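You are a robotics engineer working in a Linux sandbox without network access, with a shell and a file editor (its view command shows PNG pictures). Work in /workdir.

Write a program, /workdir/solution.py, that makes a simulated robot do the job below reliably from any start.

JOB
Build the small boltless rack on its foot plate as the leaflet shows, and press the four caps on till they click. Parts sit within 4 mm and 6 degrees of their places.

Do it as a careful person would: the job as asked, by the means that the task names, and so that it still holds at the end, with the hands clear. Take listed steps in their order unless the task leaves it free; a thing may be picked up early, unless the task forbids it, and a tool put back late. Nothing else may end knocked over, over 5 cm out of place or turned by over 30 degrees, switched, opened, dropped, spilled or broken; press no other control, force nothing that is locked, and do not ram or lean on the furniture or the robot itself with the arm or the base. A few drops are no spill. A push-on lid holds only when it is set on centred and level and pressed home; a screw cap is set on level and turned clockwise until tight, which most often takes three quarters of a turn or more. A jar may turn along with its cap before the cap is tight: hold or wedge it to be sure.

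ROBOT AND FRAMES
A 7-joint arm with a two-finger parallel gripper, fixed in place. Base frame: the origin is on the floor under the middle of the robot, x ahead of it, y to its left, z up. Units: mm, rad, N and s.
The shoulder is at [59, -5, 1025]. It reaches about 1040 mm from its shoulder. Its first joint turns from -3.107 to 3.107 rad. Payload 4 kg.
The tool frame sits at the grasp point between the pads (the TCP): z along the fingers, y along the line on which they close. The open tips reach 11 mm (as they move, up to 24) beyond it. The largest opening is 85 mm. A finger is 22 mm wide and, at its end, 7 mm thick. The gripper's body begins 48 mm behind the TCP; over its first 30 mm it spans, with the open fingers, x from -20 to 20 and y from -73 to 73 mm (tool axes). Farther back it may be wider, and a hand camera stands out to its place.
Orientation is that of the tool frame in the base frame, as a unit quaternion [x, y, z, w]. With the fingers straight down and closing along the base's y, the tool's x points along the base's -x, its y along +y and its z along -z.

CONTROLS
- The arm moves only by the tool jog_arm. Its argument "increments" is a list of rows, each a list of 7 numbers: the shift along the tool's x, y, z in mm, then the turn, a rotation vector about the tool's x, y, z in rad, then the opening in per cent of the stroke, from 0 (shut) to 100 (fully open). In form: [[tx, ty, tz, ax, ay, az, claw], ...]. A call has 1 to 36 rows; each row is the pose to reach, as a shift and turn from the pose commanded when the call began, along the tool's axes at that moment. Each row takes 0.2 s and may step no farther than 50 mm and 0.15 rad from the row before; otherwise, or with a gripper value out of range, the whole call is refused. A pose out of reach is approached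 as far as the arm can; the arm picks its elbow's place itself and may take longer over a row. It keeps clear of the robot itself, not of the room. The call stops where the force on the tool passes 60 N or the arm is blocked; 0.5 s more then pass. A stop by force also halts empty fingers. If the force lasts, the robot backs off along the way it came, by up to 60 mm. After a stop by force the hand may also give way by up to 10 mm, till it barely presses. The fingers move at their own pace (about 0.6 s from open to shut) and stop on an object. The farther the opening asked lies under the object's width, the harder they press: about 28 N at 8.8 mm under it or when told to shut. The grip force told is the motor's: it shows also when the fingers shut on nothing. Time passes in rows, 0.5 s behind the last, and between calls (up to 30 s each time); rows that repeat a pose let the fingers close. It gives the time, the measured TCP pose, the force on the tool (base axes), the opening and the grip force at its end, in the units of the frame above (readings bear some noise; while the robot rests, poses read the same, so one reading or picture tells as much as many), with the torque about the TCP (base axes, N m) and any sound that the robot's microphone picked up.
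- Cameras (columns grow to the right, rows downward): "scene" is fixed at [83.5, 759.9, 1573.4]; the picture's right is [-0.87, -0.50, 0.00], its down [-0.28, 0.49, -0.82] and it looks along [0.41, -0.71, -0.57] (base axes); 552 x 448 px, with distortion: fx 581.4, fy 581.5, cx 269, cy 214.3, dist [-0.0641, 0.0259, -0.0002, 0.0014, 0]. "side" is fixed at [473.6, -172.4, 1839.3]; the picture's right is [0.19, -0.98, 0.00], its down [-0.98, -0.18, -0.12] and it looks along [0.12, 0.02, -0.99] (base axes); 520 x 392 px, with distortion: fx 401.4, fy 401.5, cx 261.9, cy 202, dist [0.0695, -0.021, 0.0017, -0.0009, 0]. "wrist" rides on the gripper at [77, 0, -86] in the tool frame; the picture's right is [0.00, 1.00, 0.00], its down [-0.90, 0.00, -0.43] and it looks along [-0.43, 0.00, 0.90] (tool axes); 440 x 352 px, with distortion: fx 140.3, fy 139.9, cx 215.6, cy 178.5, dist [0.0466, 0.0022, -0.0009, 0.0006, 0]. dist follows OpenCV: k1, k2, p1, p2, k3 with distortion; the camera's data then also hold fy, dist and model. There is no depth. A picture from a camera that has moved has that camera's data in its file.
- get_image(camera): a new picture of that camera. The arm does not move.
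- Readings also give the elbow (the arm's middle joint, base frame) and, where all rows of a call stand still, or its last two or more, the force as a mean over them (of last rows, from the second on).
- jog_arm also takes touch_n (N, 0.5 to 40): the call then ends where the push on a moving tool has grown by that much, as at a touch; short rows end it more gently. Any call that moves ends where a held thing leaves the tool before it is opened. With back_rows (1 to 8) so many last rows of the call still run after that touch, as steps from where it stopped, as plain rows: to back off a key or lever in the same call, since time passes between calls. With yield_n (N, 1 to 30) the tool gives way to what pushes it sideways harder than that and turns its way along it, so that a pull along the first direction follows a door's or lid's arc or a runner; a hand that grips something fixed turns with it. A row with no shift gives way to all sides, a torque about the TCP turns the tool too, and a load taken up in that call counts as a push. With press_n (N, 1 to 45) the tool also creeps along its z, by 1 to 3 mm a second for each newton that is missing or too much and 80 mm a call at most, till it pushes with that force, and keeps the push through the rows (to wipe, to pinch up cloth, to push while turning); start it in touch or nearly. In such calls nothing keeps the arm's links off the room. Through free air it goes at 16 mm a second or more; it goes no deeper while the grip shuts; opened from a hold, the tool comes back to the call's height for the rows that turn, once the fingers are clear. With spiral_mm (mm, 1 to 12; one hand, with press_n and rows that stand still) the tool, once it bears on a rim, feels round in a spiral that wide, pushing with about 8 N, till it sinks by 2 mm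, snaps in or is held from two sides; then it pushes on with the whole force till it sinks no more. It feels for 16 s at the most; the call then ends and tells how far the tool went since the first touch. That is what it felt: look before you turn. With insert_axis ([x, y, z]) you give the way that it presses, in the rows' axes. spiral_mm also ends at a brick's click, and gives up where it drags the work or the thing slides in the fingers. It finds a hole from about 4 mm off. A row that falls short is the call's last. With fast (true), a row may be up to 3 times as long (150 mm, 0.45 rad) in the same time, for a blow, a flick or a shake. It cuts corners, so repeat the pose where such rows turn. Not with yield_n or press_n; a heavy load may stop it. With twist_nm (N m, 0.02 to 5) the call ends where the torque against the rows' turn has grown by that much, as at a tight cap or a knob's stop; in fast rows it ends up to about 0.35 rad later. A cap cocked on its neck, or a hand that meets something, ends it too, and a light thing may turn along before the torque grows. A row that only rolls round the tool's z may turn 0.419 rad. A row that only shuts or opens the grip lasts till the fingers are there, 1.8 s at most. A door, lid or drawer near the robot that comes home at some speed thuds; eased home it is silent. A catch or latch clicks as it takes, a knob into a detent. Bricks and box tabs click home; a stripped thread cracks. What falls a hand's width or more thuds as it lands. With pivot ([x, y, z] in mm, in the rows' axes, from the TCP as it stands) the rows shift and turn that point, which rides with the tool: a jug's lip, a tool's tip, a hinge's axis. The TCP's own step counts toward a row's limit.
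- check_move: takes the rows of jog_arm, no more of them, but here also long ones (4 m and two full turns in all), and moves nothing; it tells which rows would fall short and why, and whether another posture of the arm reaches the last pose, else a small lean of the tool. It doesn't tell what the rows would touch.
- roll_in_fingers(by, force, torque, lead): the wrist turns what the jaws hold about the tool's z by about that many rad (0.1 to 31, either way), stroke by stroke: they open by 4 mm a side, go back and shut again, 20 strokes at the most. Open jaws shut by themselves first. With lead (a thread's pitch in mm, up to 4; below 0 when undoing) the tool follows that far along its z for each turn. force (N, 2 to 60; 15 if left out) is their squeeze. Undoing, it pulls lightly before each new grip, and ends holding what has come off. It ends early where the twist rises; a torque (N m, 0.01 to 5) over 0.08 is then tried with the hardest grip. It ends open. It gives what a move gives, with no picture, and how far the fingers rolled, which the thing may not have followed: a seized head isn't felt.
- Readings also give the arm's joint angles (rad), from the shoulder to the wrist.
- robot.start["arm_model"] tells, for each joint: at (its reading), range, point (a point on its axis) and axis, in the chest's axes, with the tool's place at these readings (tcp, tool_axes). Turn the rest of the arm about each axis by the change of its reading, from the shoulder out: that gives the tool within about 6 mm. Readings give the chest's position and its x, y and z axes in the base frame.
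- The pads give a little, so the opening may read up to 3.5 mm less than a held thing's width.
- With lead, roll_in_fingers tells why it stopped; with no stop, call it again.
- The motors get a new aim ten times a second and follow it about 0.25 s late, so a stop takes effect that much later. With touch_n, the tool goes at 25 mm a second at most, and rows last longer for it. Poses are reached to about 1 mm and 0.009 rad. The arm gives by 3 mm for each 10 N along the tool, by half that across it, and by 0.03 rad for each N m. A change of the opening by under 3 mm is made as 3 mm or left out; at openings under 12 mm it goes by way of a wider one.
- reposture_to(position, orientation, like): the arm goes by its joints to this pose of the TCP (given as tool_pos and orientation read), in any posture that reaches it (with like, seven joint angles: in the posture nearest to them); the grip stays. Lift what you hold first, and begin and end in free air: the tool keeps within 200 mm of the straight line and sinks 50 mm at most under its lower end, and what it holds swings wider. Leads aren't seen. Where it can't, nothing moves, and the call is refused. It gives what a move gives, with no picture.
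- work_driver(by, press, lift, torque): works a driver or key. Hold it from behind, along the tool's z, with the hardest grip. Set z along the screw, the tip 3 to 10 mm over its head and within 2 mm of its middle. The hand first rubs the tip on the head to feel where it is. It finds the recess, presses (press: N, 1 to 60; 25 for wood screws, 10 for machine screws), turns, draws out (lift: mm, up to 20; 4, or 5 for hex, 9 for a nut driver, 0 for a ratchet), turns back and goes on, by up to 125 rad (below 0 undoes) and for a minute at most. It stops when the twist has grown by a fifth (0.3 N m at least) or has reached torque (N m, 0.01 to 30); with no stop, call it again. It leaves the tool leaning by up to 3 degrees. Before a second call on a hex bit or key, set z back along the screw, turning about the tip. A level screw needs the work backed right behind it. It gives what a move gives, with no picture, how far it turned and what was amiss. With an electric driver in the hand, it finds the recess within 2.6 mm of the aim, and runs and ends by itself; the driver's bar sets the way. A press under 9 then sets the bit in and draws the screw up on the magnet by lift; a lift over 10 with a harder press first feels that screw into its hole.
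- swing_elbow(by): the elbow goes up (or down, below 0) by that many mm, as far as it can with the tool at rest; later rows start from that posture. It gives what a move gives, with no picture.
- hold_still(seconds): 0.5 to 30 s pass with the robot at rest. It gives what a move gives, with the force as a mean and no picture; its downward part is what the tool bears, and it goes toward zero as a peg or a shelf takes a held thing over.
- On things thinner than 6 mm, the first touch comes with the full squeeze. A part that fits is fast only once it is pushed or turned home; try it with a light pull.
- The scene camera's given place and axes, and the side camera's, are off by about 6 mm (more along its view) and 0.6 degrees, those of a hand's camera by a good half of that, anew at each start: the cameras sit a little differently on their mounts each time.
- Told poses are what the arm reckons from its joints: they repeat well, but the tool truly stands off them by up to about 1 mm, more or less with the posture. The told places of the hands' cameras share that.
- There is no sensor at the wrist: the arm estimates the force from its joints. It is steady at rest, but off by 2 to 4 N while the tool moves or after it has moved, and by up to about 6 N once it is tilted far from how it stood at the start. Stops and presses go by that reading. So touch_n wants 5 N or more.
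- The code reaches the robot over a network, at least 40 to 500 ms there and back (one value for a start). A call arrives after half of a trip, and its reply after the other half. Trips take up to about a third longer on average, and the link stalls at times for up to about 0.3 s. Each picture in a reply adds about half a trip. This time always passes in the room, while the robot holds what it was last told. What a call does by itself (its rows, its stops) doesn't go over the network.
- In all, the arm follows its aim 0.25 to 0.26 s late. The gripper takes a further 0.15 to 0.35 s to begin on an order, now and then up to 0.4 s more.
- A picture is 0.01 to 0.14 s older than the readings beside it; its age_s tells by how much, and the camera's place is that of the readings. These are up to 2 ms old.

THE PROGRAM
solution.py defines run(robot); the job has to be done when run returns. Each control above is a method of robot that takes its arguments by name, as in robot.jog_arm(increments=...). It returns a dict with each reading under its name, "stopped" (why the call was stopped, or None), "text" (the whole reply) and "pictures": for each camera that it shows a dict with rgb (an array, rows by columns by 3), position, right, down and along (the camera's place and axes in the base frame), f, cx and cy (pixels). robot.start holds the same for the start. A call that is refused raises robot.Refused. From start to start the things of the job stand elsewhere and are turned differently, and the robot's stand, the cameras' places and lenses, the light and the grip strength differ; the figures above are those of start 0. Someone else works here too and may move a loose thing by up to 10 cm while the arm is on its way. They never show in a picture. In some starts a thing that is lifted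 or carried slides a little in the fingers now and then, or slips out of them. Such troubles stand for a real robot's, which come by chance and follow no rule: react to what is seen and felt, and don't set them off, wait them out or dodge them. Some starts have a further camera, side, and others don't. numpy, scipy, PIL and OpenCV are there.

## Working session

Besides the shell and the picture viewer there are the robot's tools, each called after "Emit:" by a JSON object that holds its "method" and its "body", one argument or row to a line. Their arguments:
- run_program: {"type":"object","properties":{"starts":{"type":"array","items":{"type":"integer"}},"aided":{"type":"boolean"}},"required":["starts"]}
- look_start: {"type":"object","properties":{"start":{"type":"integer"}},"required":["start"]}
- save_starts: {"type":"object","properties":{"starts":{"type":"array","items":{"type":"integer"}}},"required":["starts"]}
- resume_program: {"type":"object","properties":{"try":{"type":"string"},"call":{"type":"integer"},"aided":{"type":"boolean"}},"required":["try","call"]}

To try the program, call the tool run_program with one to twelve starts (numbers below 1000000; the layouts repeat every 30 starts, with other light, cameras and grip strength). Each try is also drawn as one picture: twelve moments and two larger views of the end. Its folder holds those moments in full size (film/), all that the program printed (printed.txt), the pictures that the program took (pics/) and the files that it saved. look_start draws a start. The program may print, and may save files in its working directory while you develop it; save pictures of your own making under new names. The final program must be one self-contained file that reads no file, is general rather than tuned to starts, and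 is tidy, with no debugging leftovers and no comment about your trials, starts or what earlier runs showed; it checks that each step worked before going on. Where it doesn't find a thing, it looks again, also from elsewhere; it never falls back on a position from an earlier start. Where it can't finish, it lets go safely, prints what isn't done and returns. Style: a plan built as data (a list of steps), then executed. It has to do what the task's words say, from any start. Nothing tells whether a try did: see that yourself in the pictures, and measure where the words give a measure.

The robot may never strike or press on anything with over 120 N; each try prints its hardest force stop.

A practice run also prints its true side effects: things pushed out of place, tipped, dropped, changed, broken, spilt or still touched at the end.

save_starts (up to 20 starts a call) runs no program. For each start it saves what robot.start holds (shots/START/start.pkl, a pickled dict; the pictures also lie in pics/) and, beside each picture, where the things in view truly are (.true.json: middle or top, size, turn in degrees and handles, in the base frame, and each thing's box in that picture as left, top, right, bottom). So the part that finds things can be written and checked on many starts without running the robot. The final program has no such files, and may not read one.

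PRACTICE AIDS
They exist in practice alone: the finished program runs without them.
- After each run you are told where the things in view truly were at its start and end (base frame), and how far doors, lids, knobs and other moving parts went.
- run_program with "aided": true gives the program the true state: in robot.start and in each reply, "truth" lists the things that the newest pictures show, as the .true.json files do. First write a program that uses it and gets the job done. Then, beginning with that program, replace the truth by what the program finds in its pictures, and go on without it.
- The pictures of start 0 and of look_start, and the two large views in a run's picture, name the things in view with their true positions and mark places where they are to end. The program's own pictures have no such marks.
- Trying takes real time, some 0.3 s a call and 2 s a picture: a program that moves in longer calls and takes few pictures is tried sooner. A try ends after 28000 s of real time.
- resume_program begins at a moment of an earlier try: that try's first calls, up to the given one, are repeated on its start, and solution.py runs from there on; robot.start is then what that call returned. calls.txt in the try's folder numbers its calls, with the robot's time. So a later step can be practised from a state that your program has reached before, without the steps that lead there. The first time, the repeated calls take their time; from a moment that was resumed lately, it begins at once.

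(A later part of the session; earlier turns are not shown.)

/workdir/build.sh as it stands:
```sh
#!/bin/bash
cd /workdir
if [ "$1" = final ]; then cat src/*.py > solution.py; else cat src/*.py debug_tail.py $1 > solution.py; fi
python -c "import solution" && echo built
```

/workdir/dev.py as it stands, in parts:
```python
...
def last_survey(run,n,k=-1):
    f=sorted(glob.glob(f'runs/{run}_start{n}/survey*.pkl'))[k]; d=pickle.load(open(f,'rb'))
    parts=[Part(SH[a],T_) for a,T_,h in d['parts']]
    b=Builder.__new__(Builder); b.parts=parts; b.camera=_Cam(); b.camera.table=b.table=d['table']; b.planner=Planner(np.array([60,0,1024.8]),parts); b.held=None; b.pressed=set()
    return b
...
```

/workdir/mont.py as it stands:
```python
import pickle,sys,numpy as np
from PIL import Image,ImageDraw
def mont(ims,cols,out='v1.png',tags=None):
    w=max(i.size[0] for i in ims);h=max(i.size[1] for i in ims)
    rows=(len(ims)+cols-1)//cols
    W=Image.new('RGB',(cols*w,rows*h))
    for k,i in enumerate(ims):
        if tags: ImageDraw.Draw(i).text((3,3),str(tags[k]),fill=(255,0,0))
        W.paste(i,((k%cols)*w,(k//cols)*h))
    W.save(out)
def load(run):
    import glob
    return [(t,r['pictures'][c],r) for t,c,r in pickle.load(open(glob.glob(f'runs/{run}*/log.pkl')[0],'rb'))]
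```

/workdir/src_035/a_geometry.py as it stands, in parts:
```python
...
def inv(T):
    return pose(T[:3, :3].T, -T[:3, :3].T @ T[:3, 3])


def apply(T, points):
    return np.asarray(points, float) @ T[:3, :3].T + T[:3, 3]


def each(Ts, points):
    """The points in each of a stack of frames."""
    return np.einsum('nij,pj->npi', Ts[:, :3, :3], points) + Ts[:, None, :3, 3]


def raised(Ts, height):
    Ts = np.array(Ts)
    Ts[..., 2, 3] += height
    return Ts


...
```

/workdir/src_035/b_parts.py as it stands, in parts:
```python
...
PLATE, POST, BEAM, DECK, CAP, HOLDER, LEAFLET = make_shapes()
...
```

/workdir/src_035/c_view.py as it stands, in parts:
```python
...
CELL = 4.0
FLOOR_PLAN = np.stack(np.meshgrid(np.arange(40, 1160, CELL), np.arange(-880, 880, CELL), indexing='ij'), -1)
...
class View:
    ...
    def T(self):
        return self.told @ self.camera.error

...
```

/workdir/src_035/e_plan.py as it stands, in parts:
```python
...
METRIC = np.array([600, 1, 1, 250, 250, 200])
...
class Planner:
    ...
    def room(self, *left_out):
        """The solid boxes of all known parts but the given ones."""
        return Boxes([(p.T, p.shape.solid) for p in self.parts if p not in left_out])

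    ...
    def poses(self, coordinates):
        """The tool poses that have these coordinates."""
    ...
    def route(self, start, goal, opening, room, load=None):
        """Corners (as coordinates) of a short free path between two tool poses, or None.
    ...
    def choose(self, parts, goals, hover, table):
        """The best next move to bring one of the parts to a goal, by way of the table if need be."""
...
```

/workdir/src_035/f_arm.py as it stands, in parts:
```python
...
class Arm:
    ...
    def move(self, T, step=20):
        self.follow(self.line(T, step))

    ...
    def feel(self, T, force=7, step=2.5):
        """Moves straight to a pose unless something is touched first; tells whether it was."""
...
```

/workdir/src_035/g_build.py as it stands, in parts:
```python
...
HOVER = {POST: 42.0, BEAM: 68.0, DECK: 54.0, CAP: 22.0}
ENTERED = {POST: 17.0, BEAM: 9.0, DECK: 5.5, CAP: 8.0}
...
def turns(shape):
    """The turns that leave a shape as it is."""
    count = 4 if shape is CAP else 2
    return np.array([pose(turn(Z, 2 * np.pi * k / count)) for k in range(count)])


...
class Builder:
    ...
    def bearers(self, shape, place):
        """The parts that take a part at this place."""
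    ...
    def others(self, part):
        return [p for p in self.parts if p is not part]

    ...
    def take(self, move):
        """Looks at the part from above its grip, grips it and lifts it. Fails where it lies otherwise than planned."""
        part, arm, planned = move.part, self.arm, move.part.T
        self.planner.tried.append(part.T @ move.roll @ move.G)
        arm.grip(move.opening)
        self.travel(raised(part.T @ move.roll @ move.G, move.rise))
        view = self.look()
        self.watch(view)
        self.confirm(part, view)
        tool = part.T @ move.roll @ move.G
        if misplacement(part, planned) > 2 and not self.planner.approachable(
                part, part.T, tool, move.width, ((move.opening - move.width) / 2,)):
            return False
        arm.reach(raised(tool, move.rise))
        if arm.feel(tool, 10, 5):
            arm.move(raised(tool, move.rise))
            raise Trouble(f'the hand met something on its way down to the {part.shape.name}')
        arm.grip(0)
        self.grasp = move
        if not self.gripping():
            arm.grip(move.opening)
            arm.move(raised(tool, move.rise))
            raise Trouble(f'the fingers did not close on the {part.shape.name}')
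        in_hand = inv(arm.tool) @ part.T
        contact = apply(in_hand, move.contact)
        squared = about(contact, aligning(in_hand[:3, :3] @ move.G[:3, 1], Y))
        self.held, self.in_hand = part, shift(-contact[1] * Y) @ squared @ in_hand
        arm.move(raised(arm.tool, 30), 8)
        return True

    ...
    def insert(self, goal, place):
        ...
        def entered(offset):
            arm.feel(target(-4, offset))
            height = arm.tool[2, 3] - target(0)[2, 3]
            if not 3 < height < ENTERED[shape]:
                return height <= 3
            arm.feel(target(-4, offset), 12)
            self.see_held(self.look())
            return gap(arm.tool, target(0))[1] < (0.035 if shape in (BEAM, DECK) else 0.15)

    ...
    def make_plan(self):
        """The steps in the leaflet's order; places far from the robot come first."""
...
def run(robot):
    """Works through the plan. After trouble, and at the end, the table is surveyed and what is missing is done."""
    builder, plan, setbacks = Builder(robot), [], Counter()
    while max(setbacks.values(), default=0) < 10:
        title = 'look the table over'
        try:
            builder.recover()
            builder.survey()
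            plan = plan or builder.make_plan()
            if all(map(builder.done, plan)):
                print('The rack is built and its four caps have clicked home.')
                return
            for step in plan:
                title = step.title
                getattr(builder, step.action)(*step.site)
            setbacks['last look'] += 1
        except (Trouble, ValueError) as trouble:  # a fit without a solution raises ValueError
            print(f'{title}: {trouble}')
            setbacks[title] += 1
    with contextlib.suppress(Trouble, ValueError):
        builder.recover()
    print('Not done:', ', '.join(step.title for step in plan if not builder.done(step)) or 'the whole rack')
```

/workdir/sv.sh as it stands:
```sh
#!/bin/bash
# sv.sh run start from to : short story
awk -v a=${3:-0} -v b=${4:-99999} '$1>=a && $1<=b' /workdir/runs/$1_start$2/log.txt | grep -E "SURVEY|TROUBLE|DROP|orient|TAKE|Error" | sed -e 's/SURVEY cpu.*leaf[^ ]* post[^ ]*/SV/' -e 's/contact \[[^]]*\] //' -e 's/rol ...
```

```bash
cd /workdir && cat ed.py && python - <<'E'
p='src/g_build.py'; s=open(p).read()
def sub(a,b):
    global s
    assert s.count(a)==1,(a,s.count(a)); s=s.replace(a,b)
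sub("""        if arm.feel(tool, 10, 5):
            arm.move(raised(tool, move.rise))
""","""        if arm.feel(tool, 10, 5):
            self.planner.tried += [tool, tool]  # a blocked grip is shunned more than one that was merely tried
            arm.move(raised(tool, move.rise))
""")
sub("""            if not 3 < height < ENTERED[shape]:
                return height <= 3
""","""            if height <= 3 or (shape is CAP and arm.clicked):
                return True
            if height >= ENTERED[shape]:
                return False
""")
sub("""            for step in plan:
                title = step.title
""","""            # The caps may be pressed in any order, so one that gives trouble waits for the others.
            for step in sorted(plan, key=lambda step: setbacks[step.title] if step.action == 'press' else 0):
                title = step.title
""")
open(p,'w').write(s)
E
./build.sh && diff src_035/g_build.py src/g_build.py; cat src/*.py | awk 'length>120' | wc -l
```

```text
def sub(f,a,b,n=1):
    f='/workdir/src/'+f if '/' not in f else f
    s=open(f).read(); assert s.count(a)>=1,(f,a); assert n==0 or s.count(a)==1,('ambiguous',f,a); open(f,'w').write(s.replace(a,b))
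def between(f,a,b,new):
    f='/workdir/src/'+f if '/' not in f else f
    s=open(f).read(); i=s.index(a); j=s.index(b,i) if b else len(s); open(f,'w').write(s[:i]+new+s[j:])
built
359a360
>             self.planner.tried += [tool, tool]  # a blocked grip is shunned more than one that was merely tried
422,423c423,426
<             if not 3 < height < ENTERED[shape]:
<                 return height <= 3
---
>             if height <= 3 or (shape is CAP and arm.clicked):
>                 return True
>             if height >= ENTERED[shape]:
>                 return False
627c630,631
<             for step in plan:
---
>             # The caps may be pressed in any order, so one that gives trouble waits for the others.
>             for step in sorted(plan, key=lambda step: setbacks[step.title] if step.action == 'press' else 0):
0
```

Emit:
{"method": "resume_program", "body": {
  "try": "036_start233",
  "call": 135
}}

```text
start 233: the program ran to its end; ended at 1562 s after 351 calls; force stops 0; side effects: none; picture: runs/040_start233/film.png
truly, at the start (base frame, mm): rack foot plate middle [581.0, -144.0, 761.0], turned 7.0 degrees; rack post middle [635.0, 33.0, 820.0], turned 31.0 degrees; rack post middle [509.0, 287.0, 820.0], turned 101.0 degrees; rack post middle [375.0, 166.0, 820.0], turned 65.0 degrees; rack post middle [394.0, -133.0, 820.0], turned 80.0 degrees; rack beam middle [578.0, -305.0, 752.0], turned 173.0 degrees; rack beam middle [402.0, -492.0, 752.0], turned 84.0 degrees; rack deck middle [627.0, -580.0, 758.0], turned 151.0 degrees; post cap middle [515.0, 155.0, 748.0], turned -5.0 degrees; post cap middle [814.0, 135.0, 748.0], turned 145.0 degrees; post cap middle [392.0, 97.0, 748.0], turned -71.0 degrees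; post cap middle [493.0, 67.0, 748.0], turned -105.0 degrees; post holder middle [623.0, 130.0, 760.0], turned -90.0 degrees
truly, at the end (base frame, mm): rack foot plate middle [581.0, -144.0, 761.0], turned 7.0 degrees; rack post middle [692.0, -69.0, 832.0], turned 7.0 degrees; rack post middle [707.0, -188.0, 832.0], turned -173.0 degrees; rack post middle [470.0, -218.0, 832.0], turned 7.0 degrees; rack post middle [454.0, -99.0, 832.0], turned 7.0 degrees; rack beam middle [588.0, -203.0, 863.0], turned -173.0 degrees; rack beam middle [573.0, -84.0, 863.0], turned -173.0 degrees; rack deck middle [581.0, -143.0, 885.0], turned 7.0 degrees; post cap middle [692.0, -69.0, 908.0], turned 7.0 degrees; post cap middle [455.0, -99.0, 909.0], turned 7.0 degrees; post cap middle [470.0, -218.0, 908.0], turned -83.0 degrees; post cap middle [707.0, -189.0, 909.0], turned 7.0 degrees
stand post 4: the hand met something on its way down to the post
lay the deck on: the deck is not where it was
The rack is built and its four caps have clicked home.
```

Emit:
{"method": "resume_program", "body": {
  "try": "036_start237",
  "call": 608
}}

```text
start 237: the program ran to its end; ended at 4008 s after 660 calls; force stops 0; side effects: rk cap2 on the floor; picture: runs/041_start237/film.png
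truly, at the start (base frame, mm): rack foot plate middle [736.0, -172.0, 761.0], turned 97.0 degrees; rack post middle [566.0, 108.0, 820.0], turned -64.0 degrees; rack post middle [874.0, -133.0, 820.0], turned 115.0 degrees; rack post middle [655.0, 38.0, 820.0], turned -83.0 degrees; rack post middle [773.0, 229.0, 820.0], turned -171.0 degrees; rack beam middle [588.0, -479.0, 752.0], turned -104.0 degrees; rack beam middle [553.0, -203.0, 752.0], turned -76.0 degrees; rack deck middle [795.0, -479.0, 758.0], turned 25.0 degrees; post cap middle [701.0, 27.0, 748.0], turned 61.0 degrees; post cap middle [634.0, 122.0, 748.0], turned 165.0 degrees; post cap middle [561.0, -20.0, 748.0], turned -165.0 degrees; post cap middle [595.0, 196.0, 748.0], turned -2.0 degrees
truly, at the end (base frame, mm): rack foot plate middle [736.0, -172.0, 761.0], turned 97.0 degrees; rack post middle [691.0, -298.0, 832.0], turned -83.0 degrees; rack post middle [810.0, -284.0, 832.0], turned 97.0 degrees; rack post middle [781.0, -46.0, 832.0], turned -83.0 degrees; rack post middle [662.0, -60.0, 832.0], turned 97.0 degrees; rack beam middle [677.0, -180.0, 863.0], turned -83.0 degrees; rack deck middle [737.0, -173.0, 885.0], turned 97.0 degrees; post cap middle [690.0, -298.0, 909.0], turned 96.0 degrees; post cap middle [810.0, -284.0, 909.0], turned 97.0 degrees; post cap middle [782.0, -46.0, 909.0], turned -83.0 degrees; post holder middle [773.0, 130.0, 760.0], turned -90.0 degrees; rack leaflet middle [1028.0, -103.0, 873.0], turned -97.0 degrees
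clear round the plate: what should bear the deck is not in place
set cap 4 on: no loose cap was found
set cap 4 on: no loose cap was found
set cap 4 on: no loose cap was found
set cap 4 on: no loose cap was found
set cap 4 on: no loose cap was found
set cap 4 on: no loose cap was found
set cap 4 on: no loose cap was found
set cap 4 on: no loose cap was found
set cap 4 on: no loose cap was found
set cap 4 on: no loose cap was found
Not done: set cap 4 on, press cap 1 home, press cap 2 home, press cap 3 home, press cap 4 home
```

```bash
cd /workdir && L=runs/041_start237/log.txt; head -8 $L | cut -c1-250; ./sv.sh 041 237 0 2600 400; grep -n -E "heard" $L | head -5 | cut -c1-250; sed -n 593,642p runs/036_start237/calls.txt | awk '{printf "%s:%s%s ", $1,$2,substr($4,1,1)}'
```

```text
   0.0 RECOVER None 34.0
1871.4    .1 jog 4  [500.6, 267.7, 1176.8] F [-0.3, -1.5, -2.0] w 85.2 q3 -1.1 mean force: [-0.22, -1.61, -1.96]
1879.2    .2 rep 0  [486.7, 259.8, 1060.4] F [-0.5, -1.2, -0.5] w 85.2 q3 -0.0 
1880.6    .3 jog 3  [486.8, 259.6, 1060.4] F [-0.4, -1.3, -0.6] w 85.2 q3 -0.0 mean force: [-0.45, -1.21, -0.56]
1884.8    .4 jog 17  [337.3, 354.6, 1029.8] F [1.4, -1.1, 0.0] w 85.2 q3 -0.1 mean force: [1.39, -1.06, -0.04]
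1884.8   PIC 0
1890.3    .6 jog 21  [449.4, 224.3, 1029.9] F [0.1, 0.2, -1.5] w 85.2 q3 -0.1 mean force: [0.04, 0.1, -1.52]
1890.3   PIC 1
1963.2 orient cap [ 714,-312, 757.] up 0.1 flipped 0.0/0.0
2063.7 SV deck[737,-173,885] post[691,-298,833] post[663,-60,832] cap[811,-284,909] cap[691,-298,909] cap[782,-46,909] post[782,-46,832] post[811,-284,832] beam[678,-177,864] beam[797,-162,864]
2063.7 TROUBLE what should bear the deck is not in place
2262.0 orient cap [ 816,-303, 759.] up 0.2 0.0/0.0
2277.2 orient cap [ 822,-294, 745.] up 1.0 0.0/0.0
2277.2 SV deck[737,-173,885] post[691,-298,833] post[663,-60,832] cap[811,-284,909] cap[691,-298,909] cap[782,-46,909] post[782,-46,832] post[811,-284,832] beam[678,-177,864] beam[796,-165,864]
2287.0 TROUBLE no loose cap was found
2449.7 SV deck[737,-173,885] post[691,-298,833] post[663,-60,832] cap[811,-284,909] cap[691,-298,909] cap[782,-46,909] post[782,-46,832] post[811,-284,832] beam[678,-177,864] beam[796,-165,864]
2449.7 TROUBLE no loose cap was found
593:1863.8j 594:1867.9j 595:1868.2g 596:1871.2j 597:1873.0j 598:1875.2j 599:1880.7j 600:1881.0g 601:1882.8j 602:1886.1j 603:1887.9j 604:1890.3j 605:1893.3j 606:1893.6g 607:1897.6j 608:1897.9g 609:1902.2j 610:1902.5g 611:1906.3j 612:1906.6g 613:1908.9j 614:1912.1j 615:1913.7j 616:1916.5j 617:1919.3j 618:1921.3j 619:1923.3j 620:1927.0j 621:1927.3g 622:1931.1j 623:1931.4g 624:1933.1j 625:1936.4j 626:1939.0j 627:1941.8j 628:1943.8j 629:1945.8j 630:1949.1j 631:1949.4g 632:1953.4j 633:1953.7g 634:1955.4j 635:1958.5j 636:1960.9j 637:1963.7j 638:1965.8j 639:1967.8j 640:1970.4j 641:1974.1r 642:1976.3j 
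```

View /workdir/runs/041_start237/film.png

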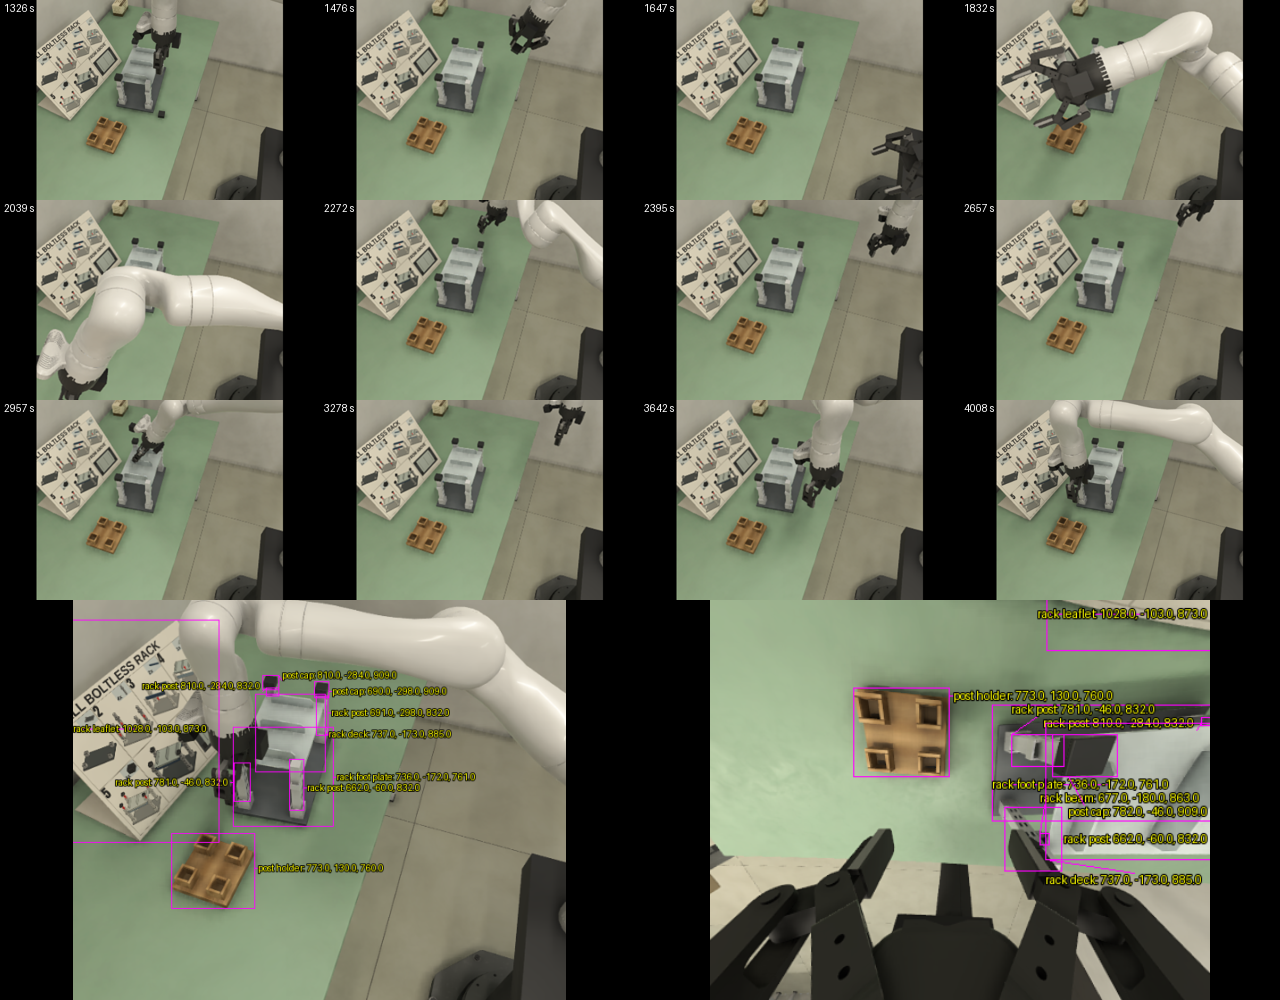

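```bash
cd /workdir && cat > t41.py <<'E'
from dev import *
import sys
def emulate(run,n):
    b=last_survey(run,n,0); b.held=None; table=b.table
    inland=(ndimage.distance_transform_edt(table)-ndimage.distance_transform_edt(~table))*CELL
    def inl(P):
        c=((P[:,:2]-FLOOR_PLAN[0,0])/CELL).round().astype(int); return inland[tuple(c.T)]
    b.planner.table=table
    out=[]
    for step in b.make_plan():
        if step.action!='put': continue
        shape,place=step.site
        seat=b.seat(shape,place,b.bearers(shape,place))
        goals=[(seat@S,0) for S in turns(shape)]
        loose=[p for p in b.loose() if p.shape is shape]
        m=b.planner.choose(loose,goals,HOVER[shape],table)
        if m is None or not m.final:
            (m.part if m else loose[0]).T=seat; continue
        s,e=raised(m.part.T@m.roll@m.G,30),raised(m.goal@m.G,HOVER[shape])
        c=b.planner.route(s,e,m.width,b.planner.room(m.part),apply(inv(m.G),m.part.shape.points))
        path=np.concatenate([np.linspace(p,q,int(np.linalg.norm((q-p)*METRIC)/10)+2) for p,q in zip(c,c[1:])])
        P=each(b.planner.poses(path)@inv(m.G),[shape.middle])[:,0]; d=inl(P)
        out.append((shape.name,d[0],d[-1],d.min(),(d<60).mean(),(d<0).mean(),len(d)*10,P[:,2].max(),P[:,2].mean()))
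        m.part.T=m.goal
    return out
R=[]
for d in sorted(glob.glob(f'runs/{sys.argv[1]}_start*')):
    R+=emulate(sys.argv[1],int(d.split('start')[1]))
for nm in ('post','beam','deck','cap'):
    A=np.array([r[1:] for r in R if r[0]==nm])
    print(nm,len(A),'start',np.percentile(A[:,0],[0,25,50]),'min',np.percentile(A[:,2],[0,10,25,50]),'detour>20: %d'%(A[:,2]<A[:,:2].min(1)-20).sum(),'share<60 %.2f off %.3f len %.0f top %.0f mean %.0f'%(*A[:,3:].mean(0),))
E
(python t41.py 035 > /tmp/o1 2>&1 &) ; python t41.py 034; sleep 20; cat /tmp/o1
```

```text
post 47 start [ 31.24 150.   208.  ] min [-20.    68.8   96.69 144.  ] detour>20: 3 share<60 0.02 off 0.002 len 544 top 905 mean 886
beam 23 start [ 20.   77.6 116. ] min [20.   32.   41.09 79.2 ] detour>20: 8 share<60 0.10 off 0.000 len 589 top 975 mean 911
deck 12 start [244.  282.3 298. ] min [ 96.   118.4  153.79 196.  ] detour>20: 3 share<60 0.00 off 0.000 len 629 top 979 mean 937
cap 47 start [ 28.28 104.   144.22] min [  4.    34.4   86.05 108.  ] detour>20: 3 share<60 0.04 off 0.000 len 599 top 965 mean 895
post 44 start [ 24.  99. 184.] min [ 24.   78.4  96.  138. ] detour>20: 2 share<60 0.01 off 0.000 len 557 top 899 mean 882
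beam 23 start [24. 50. 92.] min [-4.  25.6 46.  84. ] detour>20: 7 share<60 0.10 off 0.001 len 594 top 969 mean 909
deck 12 start [236. 274. 298.] min [160.   197.32 212.   226.  ] detour>20: 3 share<60 0.00 off 0.000 len 583 top 979 mean 929
cap 47 start [ 40.  84. 136.] min [ 24.   47.2  74.  124. ] detour>20: 6 share<60 0.05 off 0.000 len 570 top 962 mean 890
```

```bash
cd /workdir && for n in 220 225 227; do L=runs/035_start$n/log.txt; echo "== $n troubles $(grep -c TROUBLE $L)"; grep -E "PRESS|PUT cap|heard" $L | cut -c1-60; k=$(grep -n PRESS $L | head -1 | cut -d: -f1); head -$k $L | grep -E "^ *[0-9.]+ +\.[0-9]+" | tail -1 | cut -c1-100; done
```

```text
== 220 troubles 1
 413.7    .142 jog 36  [666.1, -264.7, 973.5] F [0.5, 0.3, 0
 556.3 PUT cap (-1, -1)
 603.2 PUT cap (1, -1)
 629.9    .227 jog 3  [709.6, -28.0, 926.4] F [-0.1, 0.5, 2.
 638.7 PUT cap (-1, 1)
 676.3 PUT cap (1, 1)
 715.0 PRESS (-1, -1)
 732.8    .273 jog 10 {'press_n': 34, 'insert_axis': [-0.201
 736.4 PRESS (-1, 1)
 750.0    .282 jog 9 {'touch_n': 8} [582.5, -262.3, 941.5] F
 755.9 PRESS (1, 1)
 770.4    .293 jog 9 {'touch_n': 8} [590.8, -25.3, 941.3] F 
 715.0    .264 jog 14  [542.7, 89.0, 977.7] F [0.2, -1.2, 2.5] w 34.4 q3 0.2 mean force: [0.16, -1.2
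== 225 troubles 0
 461.1 PUT cap (-1, -1)
 496.5    .180 jog 3  [694.4, -267.3, 926.5] F [-0.4, 1.1, 0
 505.8 PUT cap (1, -1)
 545.3 PUT cap (-1, 1)
 583.5 PUT cap (1, 1)
 620.2 PRESS (1, -1)
 636.4    .244 jog 10 {'press_n': 34, 'insert_axis': [-0.099
 640.0 PRESS (-1, 1)
 656.3    .254 jog 10 {'press_n': 34, 'insert_axis': [-0.005
 659.9 PRESS (1, 1)
 674.5    .264 jog 9 {'touch_n': 8} [611.4, -14.5, 941.2] F 
 620.2    .235 jog 14  [562.3, 97.5, 976.2] F [0.0, 0.2, -1.6] w 34.0 q3 0.3 mean force: [0.04, 0.23
== 227 troubles 1
 538.0 PUT cap (1, -1)
 573.5    .195 jog 3  [745.4, -193.6, 929.0] F [0.7, -1.7, 1
 582.6 PUT cap (1, 1)
 616.9 PUT cap (-1, -1)
 655.3 PUT cap (-1, 1)
 787.9 PUT cap (-1, 1)
 834.1 PRESS (1, 1)
 851.1    .307 jog 10 {'press_n': 34, 'insert_axis': [-0.203
 854.6 PRESS (-1, -1)
 870.9    .317 jog 10 {'press_n': 34, 'insert_axis': [0.0015
 874.4 PRESS (-1, 1)
 889.4    .327 jog 10 {'press_n': 34, 'insert_axis': [0.0059
 834.1    .298 jog 14  [437.5, -173.4, 978.3] F [1.0, 0.1, 0.5] w 34.3 q3 0.1 mean force: [1.05, 0.0
```

Emit:
{"method": "resume_program", "body": {
  "try": "035_start225",
  "call": 235
}}

```text
start 225: the program ran to its end; ended at 2194 s after 626 calls; force stops 0; side effects: none; picture: runs/042_start225/film.png
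truly, at the start (base frame, mm): rack foot plate middle [655.0, -141.0, 761.0], turned -98.0 degrees; rack post middle [609.0, 68.0, 820.0], turned 117.0 degrees; rack post middle [805.0, -133.0, 820.0], turned -82.0 degrees; rack post middle [666.0, 220.0, 820.0], turned -37.0 degrees; rack post middle [509.0, -80.0, 820.0], turned 98.0 degrees; rack beam middle [474.0, -325.0, 752.0], turned -88.0 degrees; rack beam middle [524.0, -446.0, 752.0], turned -91.0 degrees; rack deck middle [706.0, -454.0, 758.0], turned -129.0 degrees; post cap middle [552.0, 60.0, 748.0], turned 36.0 degrees; post cap middle [547.0, 140.0, 748.0], turned -55.0 degrees; post cap middle [821.0, -19.0, 748.0], turned -111.0 degrees; post cap middle [572.0, 192.0, 748.0], turned 11.0 degrees; post holder middle [723.0, 130.0, 760.0], turned -90.0 degrees
truly, at the end (base frame, mm): rack foot plate middle [655.0, -141.0, 761.0], turned -98.0 degrees; rack post middle [699.0, -267.0, 832.0], turned 82.0 degrees; rack post middle [611.0, -14.0, 832.0], turned -98.0 degrees; rack post middle [580.0, -252.0, 832.0], turned -98.0 degrees; rack post middle [730.0, -30.0, 832.0], turned 83.0 degrees; rack beam middle [715.0, -148.0, 863.0], turned 82.0 degrees; rack beam middle [596.0, -133.0, 863.0], turned -98.0 degrees; rack deck middle [655.0, -141.0, 885.0], turned -98.0 degrees; post cap middle [611.0, -15.0, 909.0], turned -8.0 degrees; post cap middle [580.0, -251.0, 908.0], turned -98.0 degrees; post cap middle [730.0, -30.0, 908.0], turned -96.0 degrees; post cap middle [699.0, -267.0, 909.0], turned -98.0 degrees; rack leaflet middle [993.0, -85.0, 873.0], turned -89.0 degrees
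set cap 2 on: no loose cap was found
press cap 1 home: the cap did not click
press cap 1 home: the cap did not click
press cap 1 home: the cap did not click
press cap 1 home: the cap did not click
press cap 1 home: the cap did not click
press cap 1 home: the cap did not click
press cap 1 home: the cap did not click
press cap 1 home: the cap did not click
press cap 1 home: the cap did not click
press cap 1 home: the cap did not click
Not done: press cap 1 home
```

```bash
cd /workdir && cp -r src src_043 && ./build.sh final && md5sum solution.py && cp solution.py solution_final_043.py && grep -c -E "_log|pickle" solution.py
```

```text
built
8f7d108deb6f347546671a138df51948  solution.py
0
```

Emit:
{"method": "run_program", "body": {
  "starts": [242,243,244,245,246,247,248,249,250,251,252,253]
}}

```text
start 242: the program ran to its end; ended at 910 s after 308 calls; force stops 0; side effects: none; picture: runs/043_start242/film.png
truly, at the start (base frame, mm): rack foot plate middle [555.0, -137.0, 761.0], turned -62.0 degrees; rack post middle [499.0, 118.0, 820.0], turned 107.0 degrees; rack post middle [584.0, 151.0, 820.0], turned -139.0 degrees; rack post middle [437.0, 191.0, 756.0], turned 85.0 degrees; rack post middle [775.0, 179.0, 820.0], turned -79.0 degrees; rack beam middle [514.0, -437.0, 752.0], turned -95.0 degrees; rack beam middle [462.0, -471.0, 752.0], turned -97.0 degrees; rack deck middle [679.0, -476.0, 758.0], turned -53.0 degrees; post cap middle [802.0, 272.0, 748.0], turned 39.0 degrees; post cap middle [766.0, 118.0, 748.0], turned 76.0 degrees; post cap middle [579.0, 213.0, 748.0], turned 131.0 degrees; post cap middle [473.0, 299.0, 748.0], turned 91.0 degrees; post holder middle [673.0, 130.0, 760.0], turned -90.0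 degrees
truly, at the end (base frame, mm): rack foot plate middle [555.0, -137.0, 761.0], turned -62.0 degrees; rack post middle [665.0, -215.0, 832.0], turned 118.0 degrees; rack post middle [559.0, -271.0, 832.0], turned -62.0 degrees; rack post middle [446.0, -60.0, 832.0], turned 118.0 degrees; rack post middle [552.0, -4.0, 832.0], turned -62.0 degrees; rack beam middle [503.0, -166.0, 863.0], turned -62.0 degrees; rack beam middle [608.0, -110.0, 863.0], turned -62.0 degrees; rack deck middle [555.0, -138.0, 885.0], turned -62.0 degrees; post cap middle [446.0, -61.0, 908.0], turned -63.0 degrees; post cap middle [553.0, -4.0, 909.0], turned 118.0 degrees; post cap middle [559.0, -271.0, 909.0], turned 118.0 degrees; post cap middle [665.0, -215.0, 909.0], turned 28.0 degrees; post holder middle [673.0, 130.0, 760.0], turned -90.0 degrees
The rack is built and its four caps have clicked home.

start 243: the program ran to its end; ended at 975 s after 346 calls; force stops 0; side effects: none; picture: runs/043_start243/film.png
truly, at the start (base frame, mm): rack foot plate middle [575.0, -122.0, 761.0], turned -102.0 degrees; rack post middle [613.0, 159.0, 836.0], turned 163.0 degrees; rack post middle [724.0, -156.0, 820.0], turned 151.0 degrees; rack post middle [731.0, -32.0, 820.0], turned 49.0 degrees; rack post middle [455.0, 99.0, 820.0], turned -102.0 degrees; rack beam middle [565.0, -468.0, 752.0], turned 87.0 degrees; rack beam middle [485.0, -489.0, 752.0], turned -85.0 degrees; rack deck middle [729.0, -399.0, 758.0], turned -13.0 degrees; post cap middle [775.0, 121.0, 748.0], turned -62.0 degrees; post cap middle [509.0, 229.0, 748.0], turned -103.0 degrees; post cap middle [431.0, 253.0, 748.0], turned 162.0 degrees; post cap middle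 [500.0, -319.0, 748.0], turned -4.0 degrees; post holder middle [621.0, 156.0, 760.0], turned -90.0 degrees
truly, at the end (base frame, mm): rack foot plate middle [575.0, -122.0, 761.0], turned -102.0 degrees; rack post middle [659.0, -17.0, 832.0], turned 78.0 degrees; rack post middle [542.0, 8.0, 832.0], turned -102.0 degrees; rack post middle [492.0, -227.0, 832.0], turned 78.0 degrees; rack post middle [609.0, -252.0, 832.0], turned -102.0 degrees; rack beam middle [516.0, -110.0, 863.0], turned 78.0 degrees; rack beam middle [634.0, -134.0, 863.0], turned -102.0 degrees; rack deck middle [575.0, -122.0, 885.0], turned 78.0 degrees; post cap middle [542.0, 8.0, 909.0], turned -102.0 degrees; post cap middle [659.0, -18.0, 908.0], turned -102.0 degrees; post cap middle [492.0, -227.0, 909.0], turned 77.0 degrees; post cap middle [609.0, -251.0, 908.0], turned -12.0 degrees
stand post 4: the part fell out of the fingers
The rack is built and its four caps have clicked home.

start 244: the program ran to its end; ended at 908 s after 345 calls; force stops 0; side effects: none; picture: runs/043_start244/film.png
truly, at the start (base frame, mm): rack foot plate middle [550.0, -132.0, 761.0], turned -96.0 degrees; rack post middle [572.0, 298.0, 820.0], turned -82.0 degrees; rack post middle [720.0, -212.0, 820.0], turned 118.0 degrees; rack post middle [418.0, 27.0, 820.0], turned 116.0 degrees; rack post middle [465.0, 277.0, 820.0], turned 158.0 degrees; rack beam middle [532.0, -511.0, 752.0], turned -98.0 degrees; rack beam middle [412.0, -339.0, 752.0], turned -90.0 degrees; rack deck middle [754.0, -554.0, 758.0], turned 117.0 degrees; post cap middle [807.0, 222.0, 748.0], turned 53.0 degrees; post cap middle [724.0, 271.0, 748.0], turned -41.0 degrees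; post cap middle [558.0, 169.0, 748.0], turned -70.0 degrees; post cap middle [484.0, 86.0, 748.0], turned 180.0 degrees
truly, at the end (base frame, mm): rack foot plate middle [550.0, -132.0, 761.0], turned -96.0 degrees; rack post middle [597.0, -258.0, 832.0], turned -96.0 degrees; rack post middle [503.0, -6.0, 832.0], turned -97.0 degrees; rack post middle [478.0, -244.0, 832.0], turned 84.0 degrees; rack post middle [622.0, -19.0, 832.0], turned 84.0 degrees; rack beam middle [491.0, -125.0, 863.0], turned -96.0 degrees; rack beam middle [610.0, -139.0, 863.0], turned -96.0 degrees; rack deck middle [551.0, -131.0, 885.0], turned 84.0 degrees; post cap middle [503.0, -7.0, 908.0], turned 83.0 degrees; post cap middle [622.0, -19.0, 908.0], turned -97.0 degrees; post cap middle [597.0, -258.0, 908.0], turned -96.0 degrees; post cap middle [478.0, -243.0, 908.0], turned 174.0 degrees
lay the deck on: the deck is not where it was
The rack is built and its four caps have clicked home.

start 245: the program ran to its end; ended at 1032 s after 374 calls; force stops 0; side effects: none; picture: runs/043_start245/film.png
truly, at the start (base frame, mm): rack foot plate middle [470.0, -101.0, 761.0], turned -90.0 degrees; rack post middle [591.0, 1.0, 820.0], turned -61.0 degrees; rack post middle [579.0, 219.0, 820.0], turned -150.0 degrees; rack post middle [790.0, 7.0, 750.0], turned -16.0 degrees; rack post middle [594.0, 135.0, 820.0], turned -176.0 degrees; rack beam middle [507.0, -399.0, 752.0], turned -88.0 degrees; rack beam middle [425.0, -434.0, 752.0], turned -93.0 degrees; rack deck middle [620.0, -420.0, 758.0], turned -89.0 degrees; post cap middle [489.0, 364.0, 748.0], turned 32.0 degrees; post cap middle [674.0, -26.0, 748.0], turned 62.0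 degrees; post cap middle [720.0, -96.0, 748.0], turned -42.0 degrees; post cap middle [825.0, 116.0, 748.0], turned -43.0 degrees; post holder middle [673.0, 180.0, 760.0], turned -90.0 degrees
truly, at the end (base frame, mm): rack foot plate middle [470.0, -101.0, 761.0], turned -90.0 degrees; rack post middle [530.0, -220.0, 832.0], turned -90.0 degrees; rack post middle [410.0, -221.0, 832.0], turned -90.0 degrees; rack post middle [410.0, 19.0, 832.0], turned 90.0 degrees; rack post middle [530.0, 19.0, 832.0], turned 90.0 degrees; rack beam middle [411.0, -101.0, 863.0], turned -90.0 degrees; rack beam middle [530.0, -101.0, 863.0], turned -90.0 degrees; rack deck middle [471.0, -101.0, 885.0], turned -90.0 degrees; post cap middle [530.0, -220.0, 908.0], turned 0.0 degrees; post cap middle [530.0, 19.0, 908.0], turned 90.0 degrees; post cap middle [410.0, -220.0, 908.0], turned 0.0 degrees; post cap middle [410.0, 19.0, 909.0], turned 90.0 degrees
stand post 4: the post does not sit at its place
The rack is built and its four caps have clicked home.

start 246: the program ran to its end; ended at 1196 s after 395 calls; force stops 0; side effects: none; picture: runs/043_start246/film.png
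truly, at the start (base frame, mm): rack foot plate middle [683.0, -100.0, 761.0], turned -90.0 degrees; rack post middle [674.0, 76.0, 820.0], turned -27.0 degrees; rack post middle [567.0, -93.0, 820.0], turned 71.0 degrees; rack post middle [700.0, 300.0, 820.0], turned -96.0 degrees; rack post middle [660.0, 158.0, 820.0], turned 153.0 degrees; rack beam middle [616.0, -442.0, 752.0], turned -89.0 degrees; rack beam middle [580.0, -429.0, 752.0], turned 87.0 degrees; rack deck middle [770.0, -425.0, 758.0], turned -131.0 degrees; post cap middle [575.0, 203.0, 748.0], turned -175.0 degrees; post cap middle [584.0, 145.0, 748.0], turned 18.0 degrees; post cap middle [525.0, -15.0, 748.0], turned -142.0 degrees; post cap middle [821.0, -180.0, 748.0], turned 136.0 degrees
truly, at the end (base frame, mm): rack foot plate middle [689.0, -130.0, 761.0], turned -89.0 degrees; rack post middle [750.0, -249.0, 832.0], turned -90.0 degrees; rack post middle [748.0, -10.0, 832.0], turned 91.0 degrees; rack post middle [630.0, -250.0, 832.0], turned -89.0 degrees; rack post middle [627.0, -11.0, 832.0], turned 91.0 degrees; rack beam middle [749.0, -130.0, 863.0], turned -89.0 degrees; rack beam middle [629.0, -130.0, 863.0], turned 91.0 degrees; rack deck middle [690.0, -129.0, 885.0], turned -90.0 degrees; post cap middle [748.0, -10.0, 908.0], turned -90.0 degrees; post cap middle [630.0, -249.0, 908.0], turned 1.0 degrees; post cap middle [627.0, -11.0, 908.0], turned -90.0 degrees; post cap middle [750.0, -249.0, 909.0], turned -180.0 degrees
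stand post 2: the post does not sit at its place
The rack is built and its four caps have clicked home.

start 247: the program ran to its end; ended at 759 s after 292 calls; force stops 0; side effects: none; picture: runs/043_start247/film.png
truly, at the start (base frame, mm): rack foot plate middle [578.0, -253.0, 761.0], turned -91.0 degrees; rack post middle [777.0, 100.0, 820.0], turned -39.0 degrees; rack post middle [587.0, -3.0, 820.0], turned 132.0 degrees; rack post middle [577.0, 115.0, 820.0], turned -23.0 degrees; rack post middle [758.0, -24.0, 820.0], turned 75.0 degrees; rack beam middle [400.0, -416.0, 752.0], turned -92.0 degrees; rack beam middle [500.0, -526.0, 752.0], turned -94.0 degrees; rack deck middle [655.0, -585.0, 758.0], turned -118.0 degrees; post cap middle [536.0, -31.0, 748.0], turned 102.0 degrees; post cap middle [740.0, -143.0, 748.0], turned -132.0 degrees; post cap middle [640.0, 140.0, 748.0], turned 11.0 degrees; post cap middle [573.0, 36.0, 748.0], turned 35.0 degrees; post holder middle [685.0, -14.0, 760.0], turned -92.0 degrees
truly, at the end (base frame, mm): rack foot plate middle [578.0, -253.0, 761.0], turned -91.0 degrees; rack post middle [520.0, -132.0, 832.0], turned 89.0 degrees; rack post middle [640.0, -134.0, 832.0], turned 89.0 degrees; rack post middle [516.0, -371.0, 832.0], turned -91.0 degrees; rack post middle [636.0, -374.0, 832.0], turned 89.0 degrees; rack beam middle [638.0, -254.0, 863.0], turned -91.0 degrees; rack beam middle [519.0, -252.0, 863.0], turned -91.0 degrees; rack deck middle [579.0, -252.0, 885.0], turned -91.0 degrees; post cap middle [520.0, -132.0, 908.0], turned 89.0 degrees; post cap middle [636.0, -373.0, 908.0], turned 179.0 degrees; post cap middle [640.0, -135.0, 909.0],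 turned -1.0 degrees; post cap middle [516.0, -371.0, 908.0], turned -1.0 degrees; post holder middle [685.0, -14.0, 760.0], turned -92.0 degrees
The rack is built and its four caps have clicked home.

start 248: the program ran to its end; ended at 1052 s after 361 calls; force stops 0; side effects: none; picture: runs/043_start248/film.png
truly, at the start (base frame, mm): rack foot plate middle [604.0, -120.0, 761.0], turned 178.0 degrees; rack post middle [713.0, 141.0, 820.0], turned -26.0 degrees; rack post middle [700.0, 52.0, 820.0], turned -47.0 degrees; rack post middle [562.0, 219.0, 820.0], turned -92.0 degrees; rack post middle [629.0, 324.0, 820.0], turned -146.0 degrees; rack beam middle [566.0, -345.0, 752.0], turned -75.0 degrees; rack beam middle [498.0, -350.0, 752.0], turned -95.0 degrees; rack deck middle [753.0, -418.0, 758.0], turned -92.0 degrees; post cap middle [505.0, 118.0, 748.0], turned -96.0 degrees; post cap middle [532.0, 33.0, 748.0], turned -35.0 degrees; post cap middle [524.0, 311.0, 748.0], turned -163.0 degrees; post cap middle [501.0, 224.0, 748.0], turned -65.0 degrees
truly, at the end (base frame, mm): rack foot plate middle [604.0, -120.0, 761.0], turned 178.0 degrees; rack post middle [487.0, -55.0, 832.0], turned 178.0 degrees; rack post middle [726.0, -65.0, 832.0], turned 178.0 degrees; rack post middle [722.0, -185.0, 832.0], turned -2.0 degrees; rack post middle [483.0, -175.0, 832.0], turned 178.0 degrees; rack beam middle [602.0, -180.0, 863.0], turned -2.0 degrees; rack beam middle [607.0, -60.0, 863.0], turned -2.0 degrees; rack deck middle [604.0, -120.0, 885.0], turned 178.0 degrees; post cap middle [484.0, -175.0, 908.0], turned -92.0 degrees; post cap middle [487.0, -55.0, 908.0], turned -92.0 degrees; post cap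 middle [722.0, -185.0, 908.0], turned 89.0 degrees; post cap middle [726.0, -65.0, 908.0], turned 178.0 degrees
stand post 4: the part fell out of the fingers
The rack is built and its four caps have clicked home.

start 249: the program ran to its end; ended at 996 s after 331 calls; force stops 0; side effects: none; picture: runs/043_start249/film.png
truly, at the start (base frame, mm): rack foot plate middle [732.0, -188.0, 761.0], turned 97.0 degrees; rack post middle [806.0, 37.0, 820.0], turned -41.0 degrees; rack post middle [606.0, 306.0, 820.0], turned -31.0 degrees; rack post middle [521.0, -102.0, 820.0], turned 91.0 degrees; rack post middle [622.0, 218.0, 820.0], turned 151.0 degrees; rack beam middle [622.0, -510.0, 752.0], turned -94.0 degrees; rack beam middle [513.0, -389.0, 752.0], turned 105.0 degrees; rack deck middle [731.0, -518.0, 758.0], turned 89.0 degrees; post cap middle [693.0, 10.0, 748.0], turned 89.0 degrees; post cap middle [503.0, -3.0, 748.0], turned 146.0 degrees; post cap middle [491.0, -174.0, 748.0], turned -58.0 degrees; post cap middle [587.0, -268.0, 748.0], turned 169.0 degrees; post holder middle [723.0, 130.0, 760.0], turned -90.0 degrees
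truly, at the end (base frame, mm): rack foot plate middle [732.0, -188.0, 761.0], turned 97.0 degrees; rack post middle [807.0, -299.0, 832.0], turned -83.0 degrees; rack post middle [776.0, -61.0, 832.0], turned -83.0 degrees; rack post middle [657.0, -77.0, 832.0], turned 97.0 degrees; rack post middle [688.0, -314.0, 832.0], turned 97.0 degrees; rack beam middle [791.0, -180.0, 863.0], turned -82.0 degrees; rack beam middle [673.0, -195.0, 863.0], turned 97.0 degrees; rack deck middle [732.0, -187.0, 885.0], turned 98.0 degrees; post cap middle [806.0, -299.0, 909.0], turned -172.0 degrees; post cap middle [657.0, -77.0, 908.0], turned 98.0 degrees; post cap middle [688.0, -313.0, 908.0], turned 97.0 degrees; post cap middle [776.0, -62.0, 908.0], turned -83.0 degrees
set cap 3 on: the cap is not where it was
The rack is built and its four caps have clicked home.

start 250: the program ran to its end; ended at 1001 s after 321 calls; force stops 0; side effects: none; picture: runs/043_start250/film.png
truly, at the start (base frame, mm): rack foot plate middle [646.0, -146.0, 761.0], turned -92.0 degrees; rack post middle [808.0, 118.0, 820.0], turned -100.0 degrees; rack post middle [545.0, 311.0, 820.0], turned 77.0 degrees; rack post middle [561.0, 85.0, 820.0], turned 97.0 degrees; rack post middle [778.0, -73.0, 820.0], turned -86.0 degrees; rack beam middle [580.0, -497.0, 752.0], turned -87.0 degrees; rack beam middle [498.0, -346.0, 752.0], turned 90.0 degrees; rack deck middle [726.0, -567.0, 758.0], turned 70.0 degrees; post cap middle [505.0, -16.0, 748.0], turned -125.0 degrees; post cap middle [512.0, -70.0, 748.0], turned -160.0 degrees; post cap middle [500.0, 161.0, 748.0], turned -166.0 degrees; post cap middle [606.0, 65.0, 748.0], turned 91.0 degrees
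truly, at the end (base frame, mm): rack foot plate middle [646.0, -146.0, 761.0], turned -92.0 degrees; rack post middle [591.0, -24.0, 832.0], turned 88.0 degrees; rack post middle [582.0, -263.0, 832.0], turned 88.0 degrees; rack post middle [711.0, -29.0, 832.0], turned 88.0 degrees; rack post middle [702.0, -268.0, 832.0], turned -92.0 degrees; rack beam middle [587.0, -143.0, 863.0], turned -92.0 degrees; rack beam middle [706.0, -148.0, 863.0], turned 88.0 degrees; rack deck middle [647.0, -145.0, 885.0], turned 88.0 degrees; post cap middle [581.0, -262.0, 909.0], turned 178.0 degrees; post cap middle [590.0, -24.0, 909.0], turned -92.0 degrees; post cap middle [702.0, -268.0, 908.0], turned -92.0 degrees; post cap middle [711.0, -29.0, 908.0], turned 88.0 degrees
The rack is built and its four caps have clicked home.

start 251: the program ran to its end; ended at 982 s after 342 calls; force stops 0; side effects: none; picture: runs/043_start251/film.png
truly, at the start (base frame, mm): rack foot plate middle [700.0, -184.0, 761.0], turned 83.0 degrees; rack post middle [793.0, 106.0, 836.0], turned -77.0 degrees; rack post middle [520.0, -37.0, 820.0], turned 99.0 degrees; rack post middle [626.0, -5.0, 756.0], turned -123.0 degrees; rack post middle [571.0, 156.0, 820.0], turned 142.0 degrees; rack beam middle [474.0, -559.0, 752.0], turned -86.0 degrees; rack beam middle [513.0, -510.0, 752.0], turned -92.0 degrees; rack deck middle [669.0, -522.0, 758.0], turned 20.0 degrees; post cap middle [486.0, -133.0, 748.0], turned 113.0 degrees; post cap middle [553.0, 33.0, 748.0], turned -173.0 degrees; post cap middle [857.0, 126.0, 748.0], turned 132.0 degrees; post cap middle [544.0, -157.0, 748.0], turned 24.0 degrees; post holder middle [740.0, 113.0,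 760.0], turned -108.0 degrees
truly, at the end (base frame, mm): rack foot plate middle [700.0, -184.0, 761.0], turned 83.0 degrees; rack post middle [745.0, -311.0, 832.0], turned -97.0 degrees; rack post middle [626.0, -296.0, 832.0], turned 83.0 degrees; rack post middle [655.0, -58.0, 832.0], turned 83.0 degrees; rack post middle [775.0, -73.0, 832.0], turned 83.0 degrees; rack beam middle [759.0, -192.0, 863.0], turned -97.0 degrees; rack beam middle [641.0, -177.0, 863.0], turned -97.0 degrees; rack deck middle [701.0, -184.0, 885.0], turned 83.0 degrees; post cap middle [626.0, -295.0, 908.0], turned 173.0 degrees; post cap middle [745.0, -310.0, 908.0], turned -97.0 degrees; post cap middle [655.0, -58.0, 908.0], turned 83.0 degrees; post cap middle [775.0, -74.0, 908.0], turned 83.0 degrees
set cap 3 on: the cap is not where it was
The rack is built and its four caps have clicked home.

start 252: the program ran to its end; ended at 848 s after 311 calls; force stops 0; side effects: none; picture: runs/043_start252/film.png
truly, at the start (base frame, mm): rack foot plate middle [488.0, -216.0, 761.0], turned -109.0 degrees; rack post middle [353.0, 38.0, 820.0], turned 128.0 degrees; rack post middle [679.0, -251.0, 820.0], turned 55.0 degrees; rack post middle [489.0, -4.0, 820.0], turned -108.0 degrees; rack post middle [701.0, 13.0, 756.0], turned -177.0 degrees; rack beam middle [475.0, -507.0, 752.0], turned -85.0 degrees; rack beam middle [402.0, -543.0, 752.0], turned -79.0 degrees; rack deck middle [635.0, -585.0, 758.0], turned -27.0 degrees; post cap middle [745.0, 145.0, 748.0], turned -51.0 degrees; post cap middle [420.0, 47.0, 748.0], turned -128.0 degrees; post cap middle [645.0, -46.0, 748.0], turned 92.0 degrees; post cap middle [611.0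, 188.0, 748.0], turned -95.0 degrees
truly, at the end (base frame, mm): rack foot plate middle [488.0, -216.0, 761.0], turned -109.0 degrees; rack post middle [392.0, -309.0, 832.0], turned 71.0 degrees; rack post middle [584.0, -122.0, 832.0], turned 71.0 degrees; rack post middle [506.0, -349.0, 832.0], turned -109.0 degrees; rack post middle [470.0, -83.0, 832.0], turned 71.0 degrees; rack beam middle [432.0, -197.0, 863.0], turned -109.0 degrees; rack beam middle [544.0, -236.0, 863.0], turned -109.0 degrees; rack deck middle [488.0, -215.0, 885.0], turned -109.0 degrees; post cap middle [392.0, -309.0, 909.0], turned -109.0 degrees; post cap middle [470.0, -83.0, 909.0], turned 161.0 degrees; post cap middle [506.0, -349.0, 908.0], turned 71.0 degrees; post cap middle [583.0, -123.0, 908.0], turned -109.0 degrees; post holder middle [558.0, 56.0, 760.0], turned -87.0 degrees
The rack is built and its four caps have clicked home.

start 253: the program ran to its end; ended at 1243 s after 440 calls; force stops 0; side effects: none; picture: runs/043_start253/film.png
truly, at the start (base frame, mm): rack foot plate middle [621.0, -87.0, 761.0], turned -81.0 degrees; rack post middle [463.0, 127.0, 820.0], turned -133.0 degrees; rack post middle [590.0, 251.0, 750.0], turned 103.0 degrees; rack post middle [519.0, 332.0, 820.0], turned -161.0 degrees; rack post middle [763.0, 164.0, 820.0], turned -179.0 degrees; rack beam middle [534.0, -420.0, 752.0], turned -103.0 degrees; rack beam middle [467.0, -321.0, 752.0], turned -89.0 degrees; rack deck middle [670.0, -390.0, 758.0], turned -101.0 degrees; post cap middle [808.0, 159.0, 748.0], turned 133.0 degrees; post cap middle [697.0, 297.0, 748.0], turned -85.0 degrees; post cap middle [578.0, 201.0, 748.0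], turned 115.0 degrees; post cap middle [459.0, -145.0, 748.0], turned 174.0 degrees; post holder middle [673.0, 179.0, 760.0], turned -90.0 degrees
truly, at the end (base frame, mm): rack foot plate middle [621.0, -87.0, 761.0], turned -81.0 degrees; rack post middle [699.0, -196.0, 832.0], turned -81.0 degrees; rack post middle [543.0, 22.0, 832.0], turned -81.0 degrees; rack post middle [662.0, 40.0, 832.0], turned -81.0 degrees; rack post middle [581.0, -215.0, 832.0], turned 99.0 degrees; rack beam middle [563.0, -97.0, 863.0], turned -81.0 degrees; rack beam middle [681.0, -78.0, 863.0], turned -81.0 degrees; rack deck middle [622.0, -87.0, 885.0], turned -81.0 degrees; post cap middle [581.0, -215.0, 909.0], turned 99.0 degrees; post cap middle [700.0, -196.0, 909.0], turned -81.0 degrees; post cap middle [543.0, 22.0, 909.0], turned 99.0 degrees; post cap middle [662.0, 40.0, 909.0], turned -172.0 degrees
stand post 2: the post would not go in
look the table over: the post is not where it was
The rack is built and its four caps have clicked home.
```

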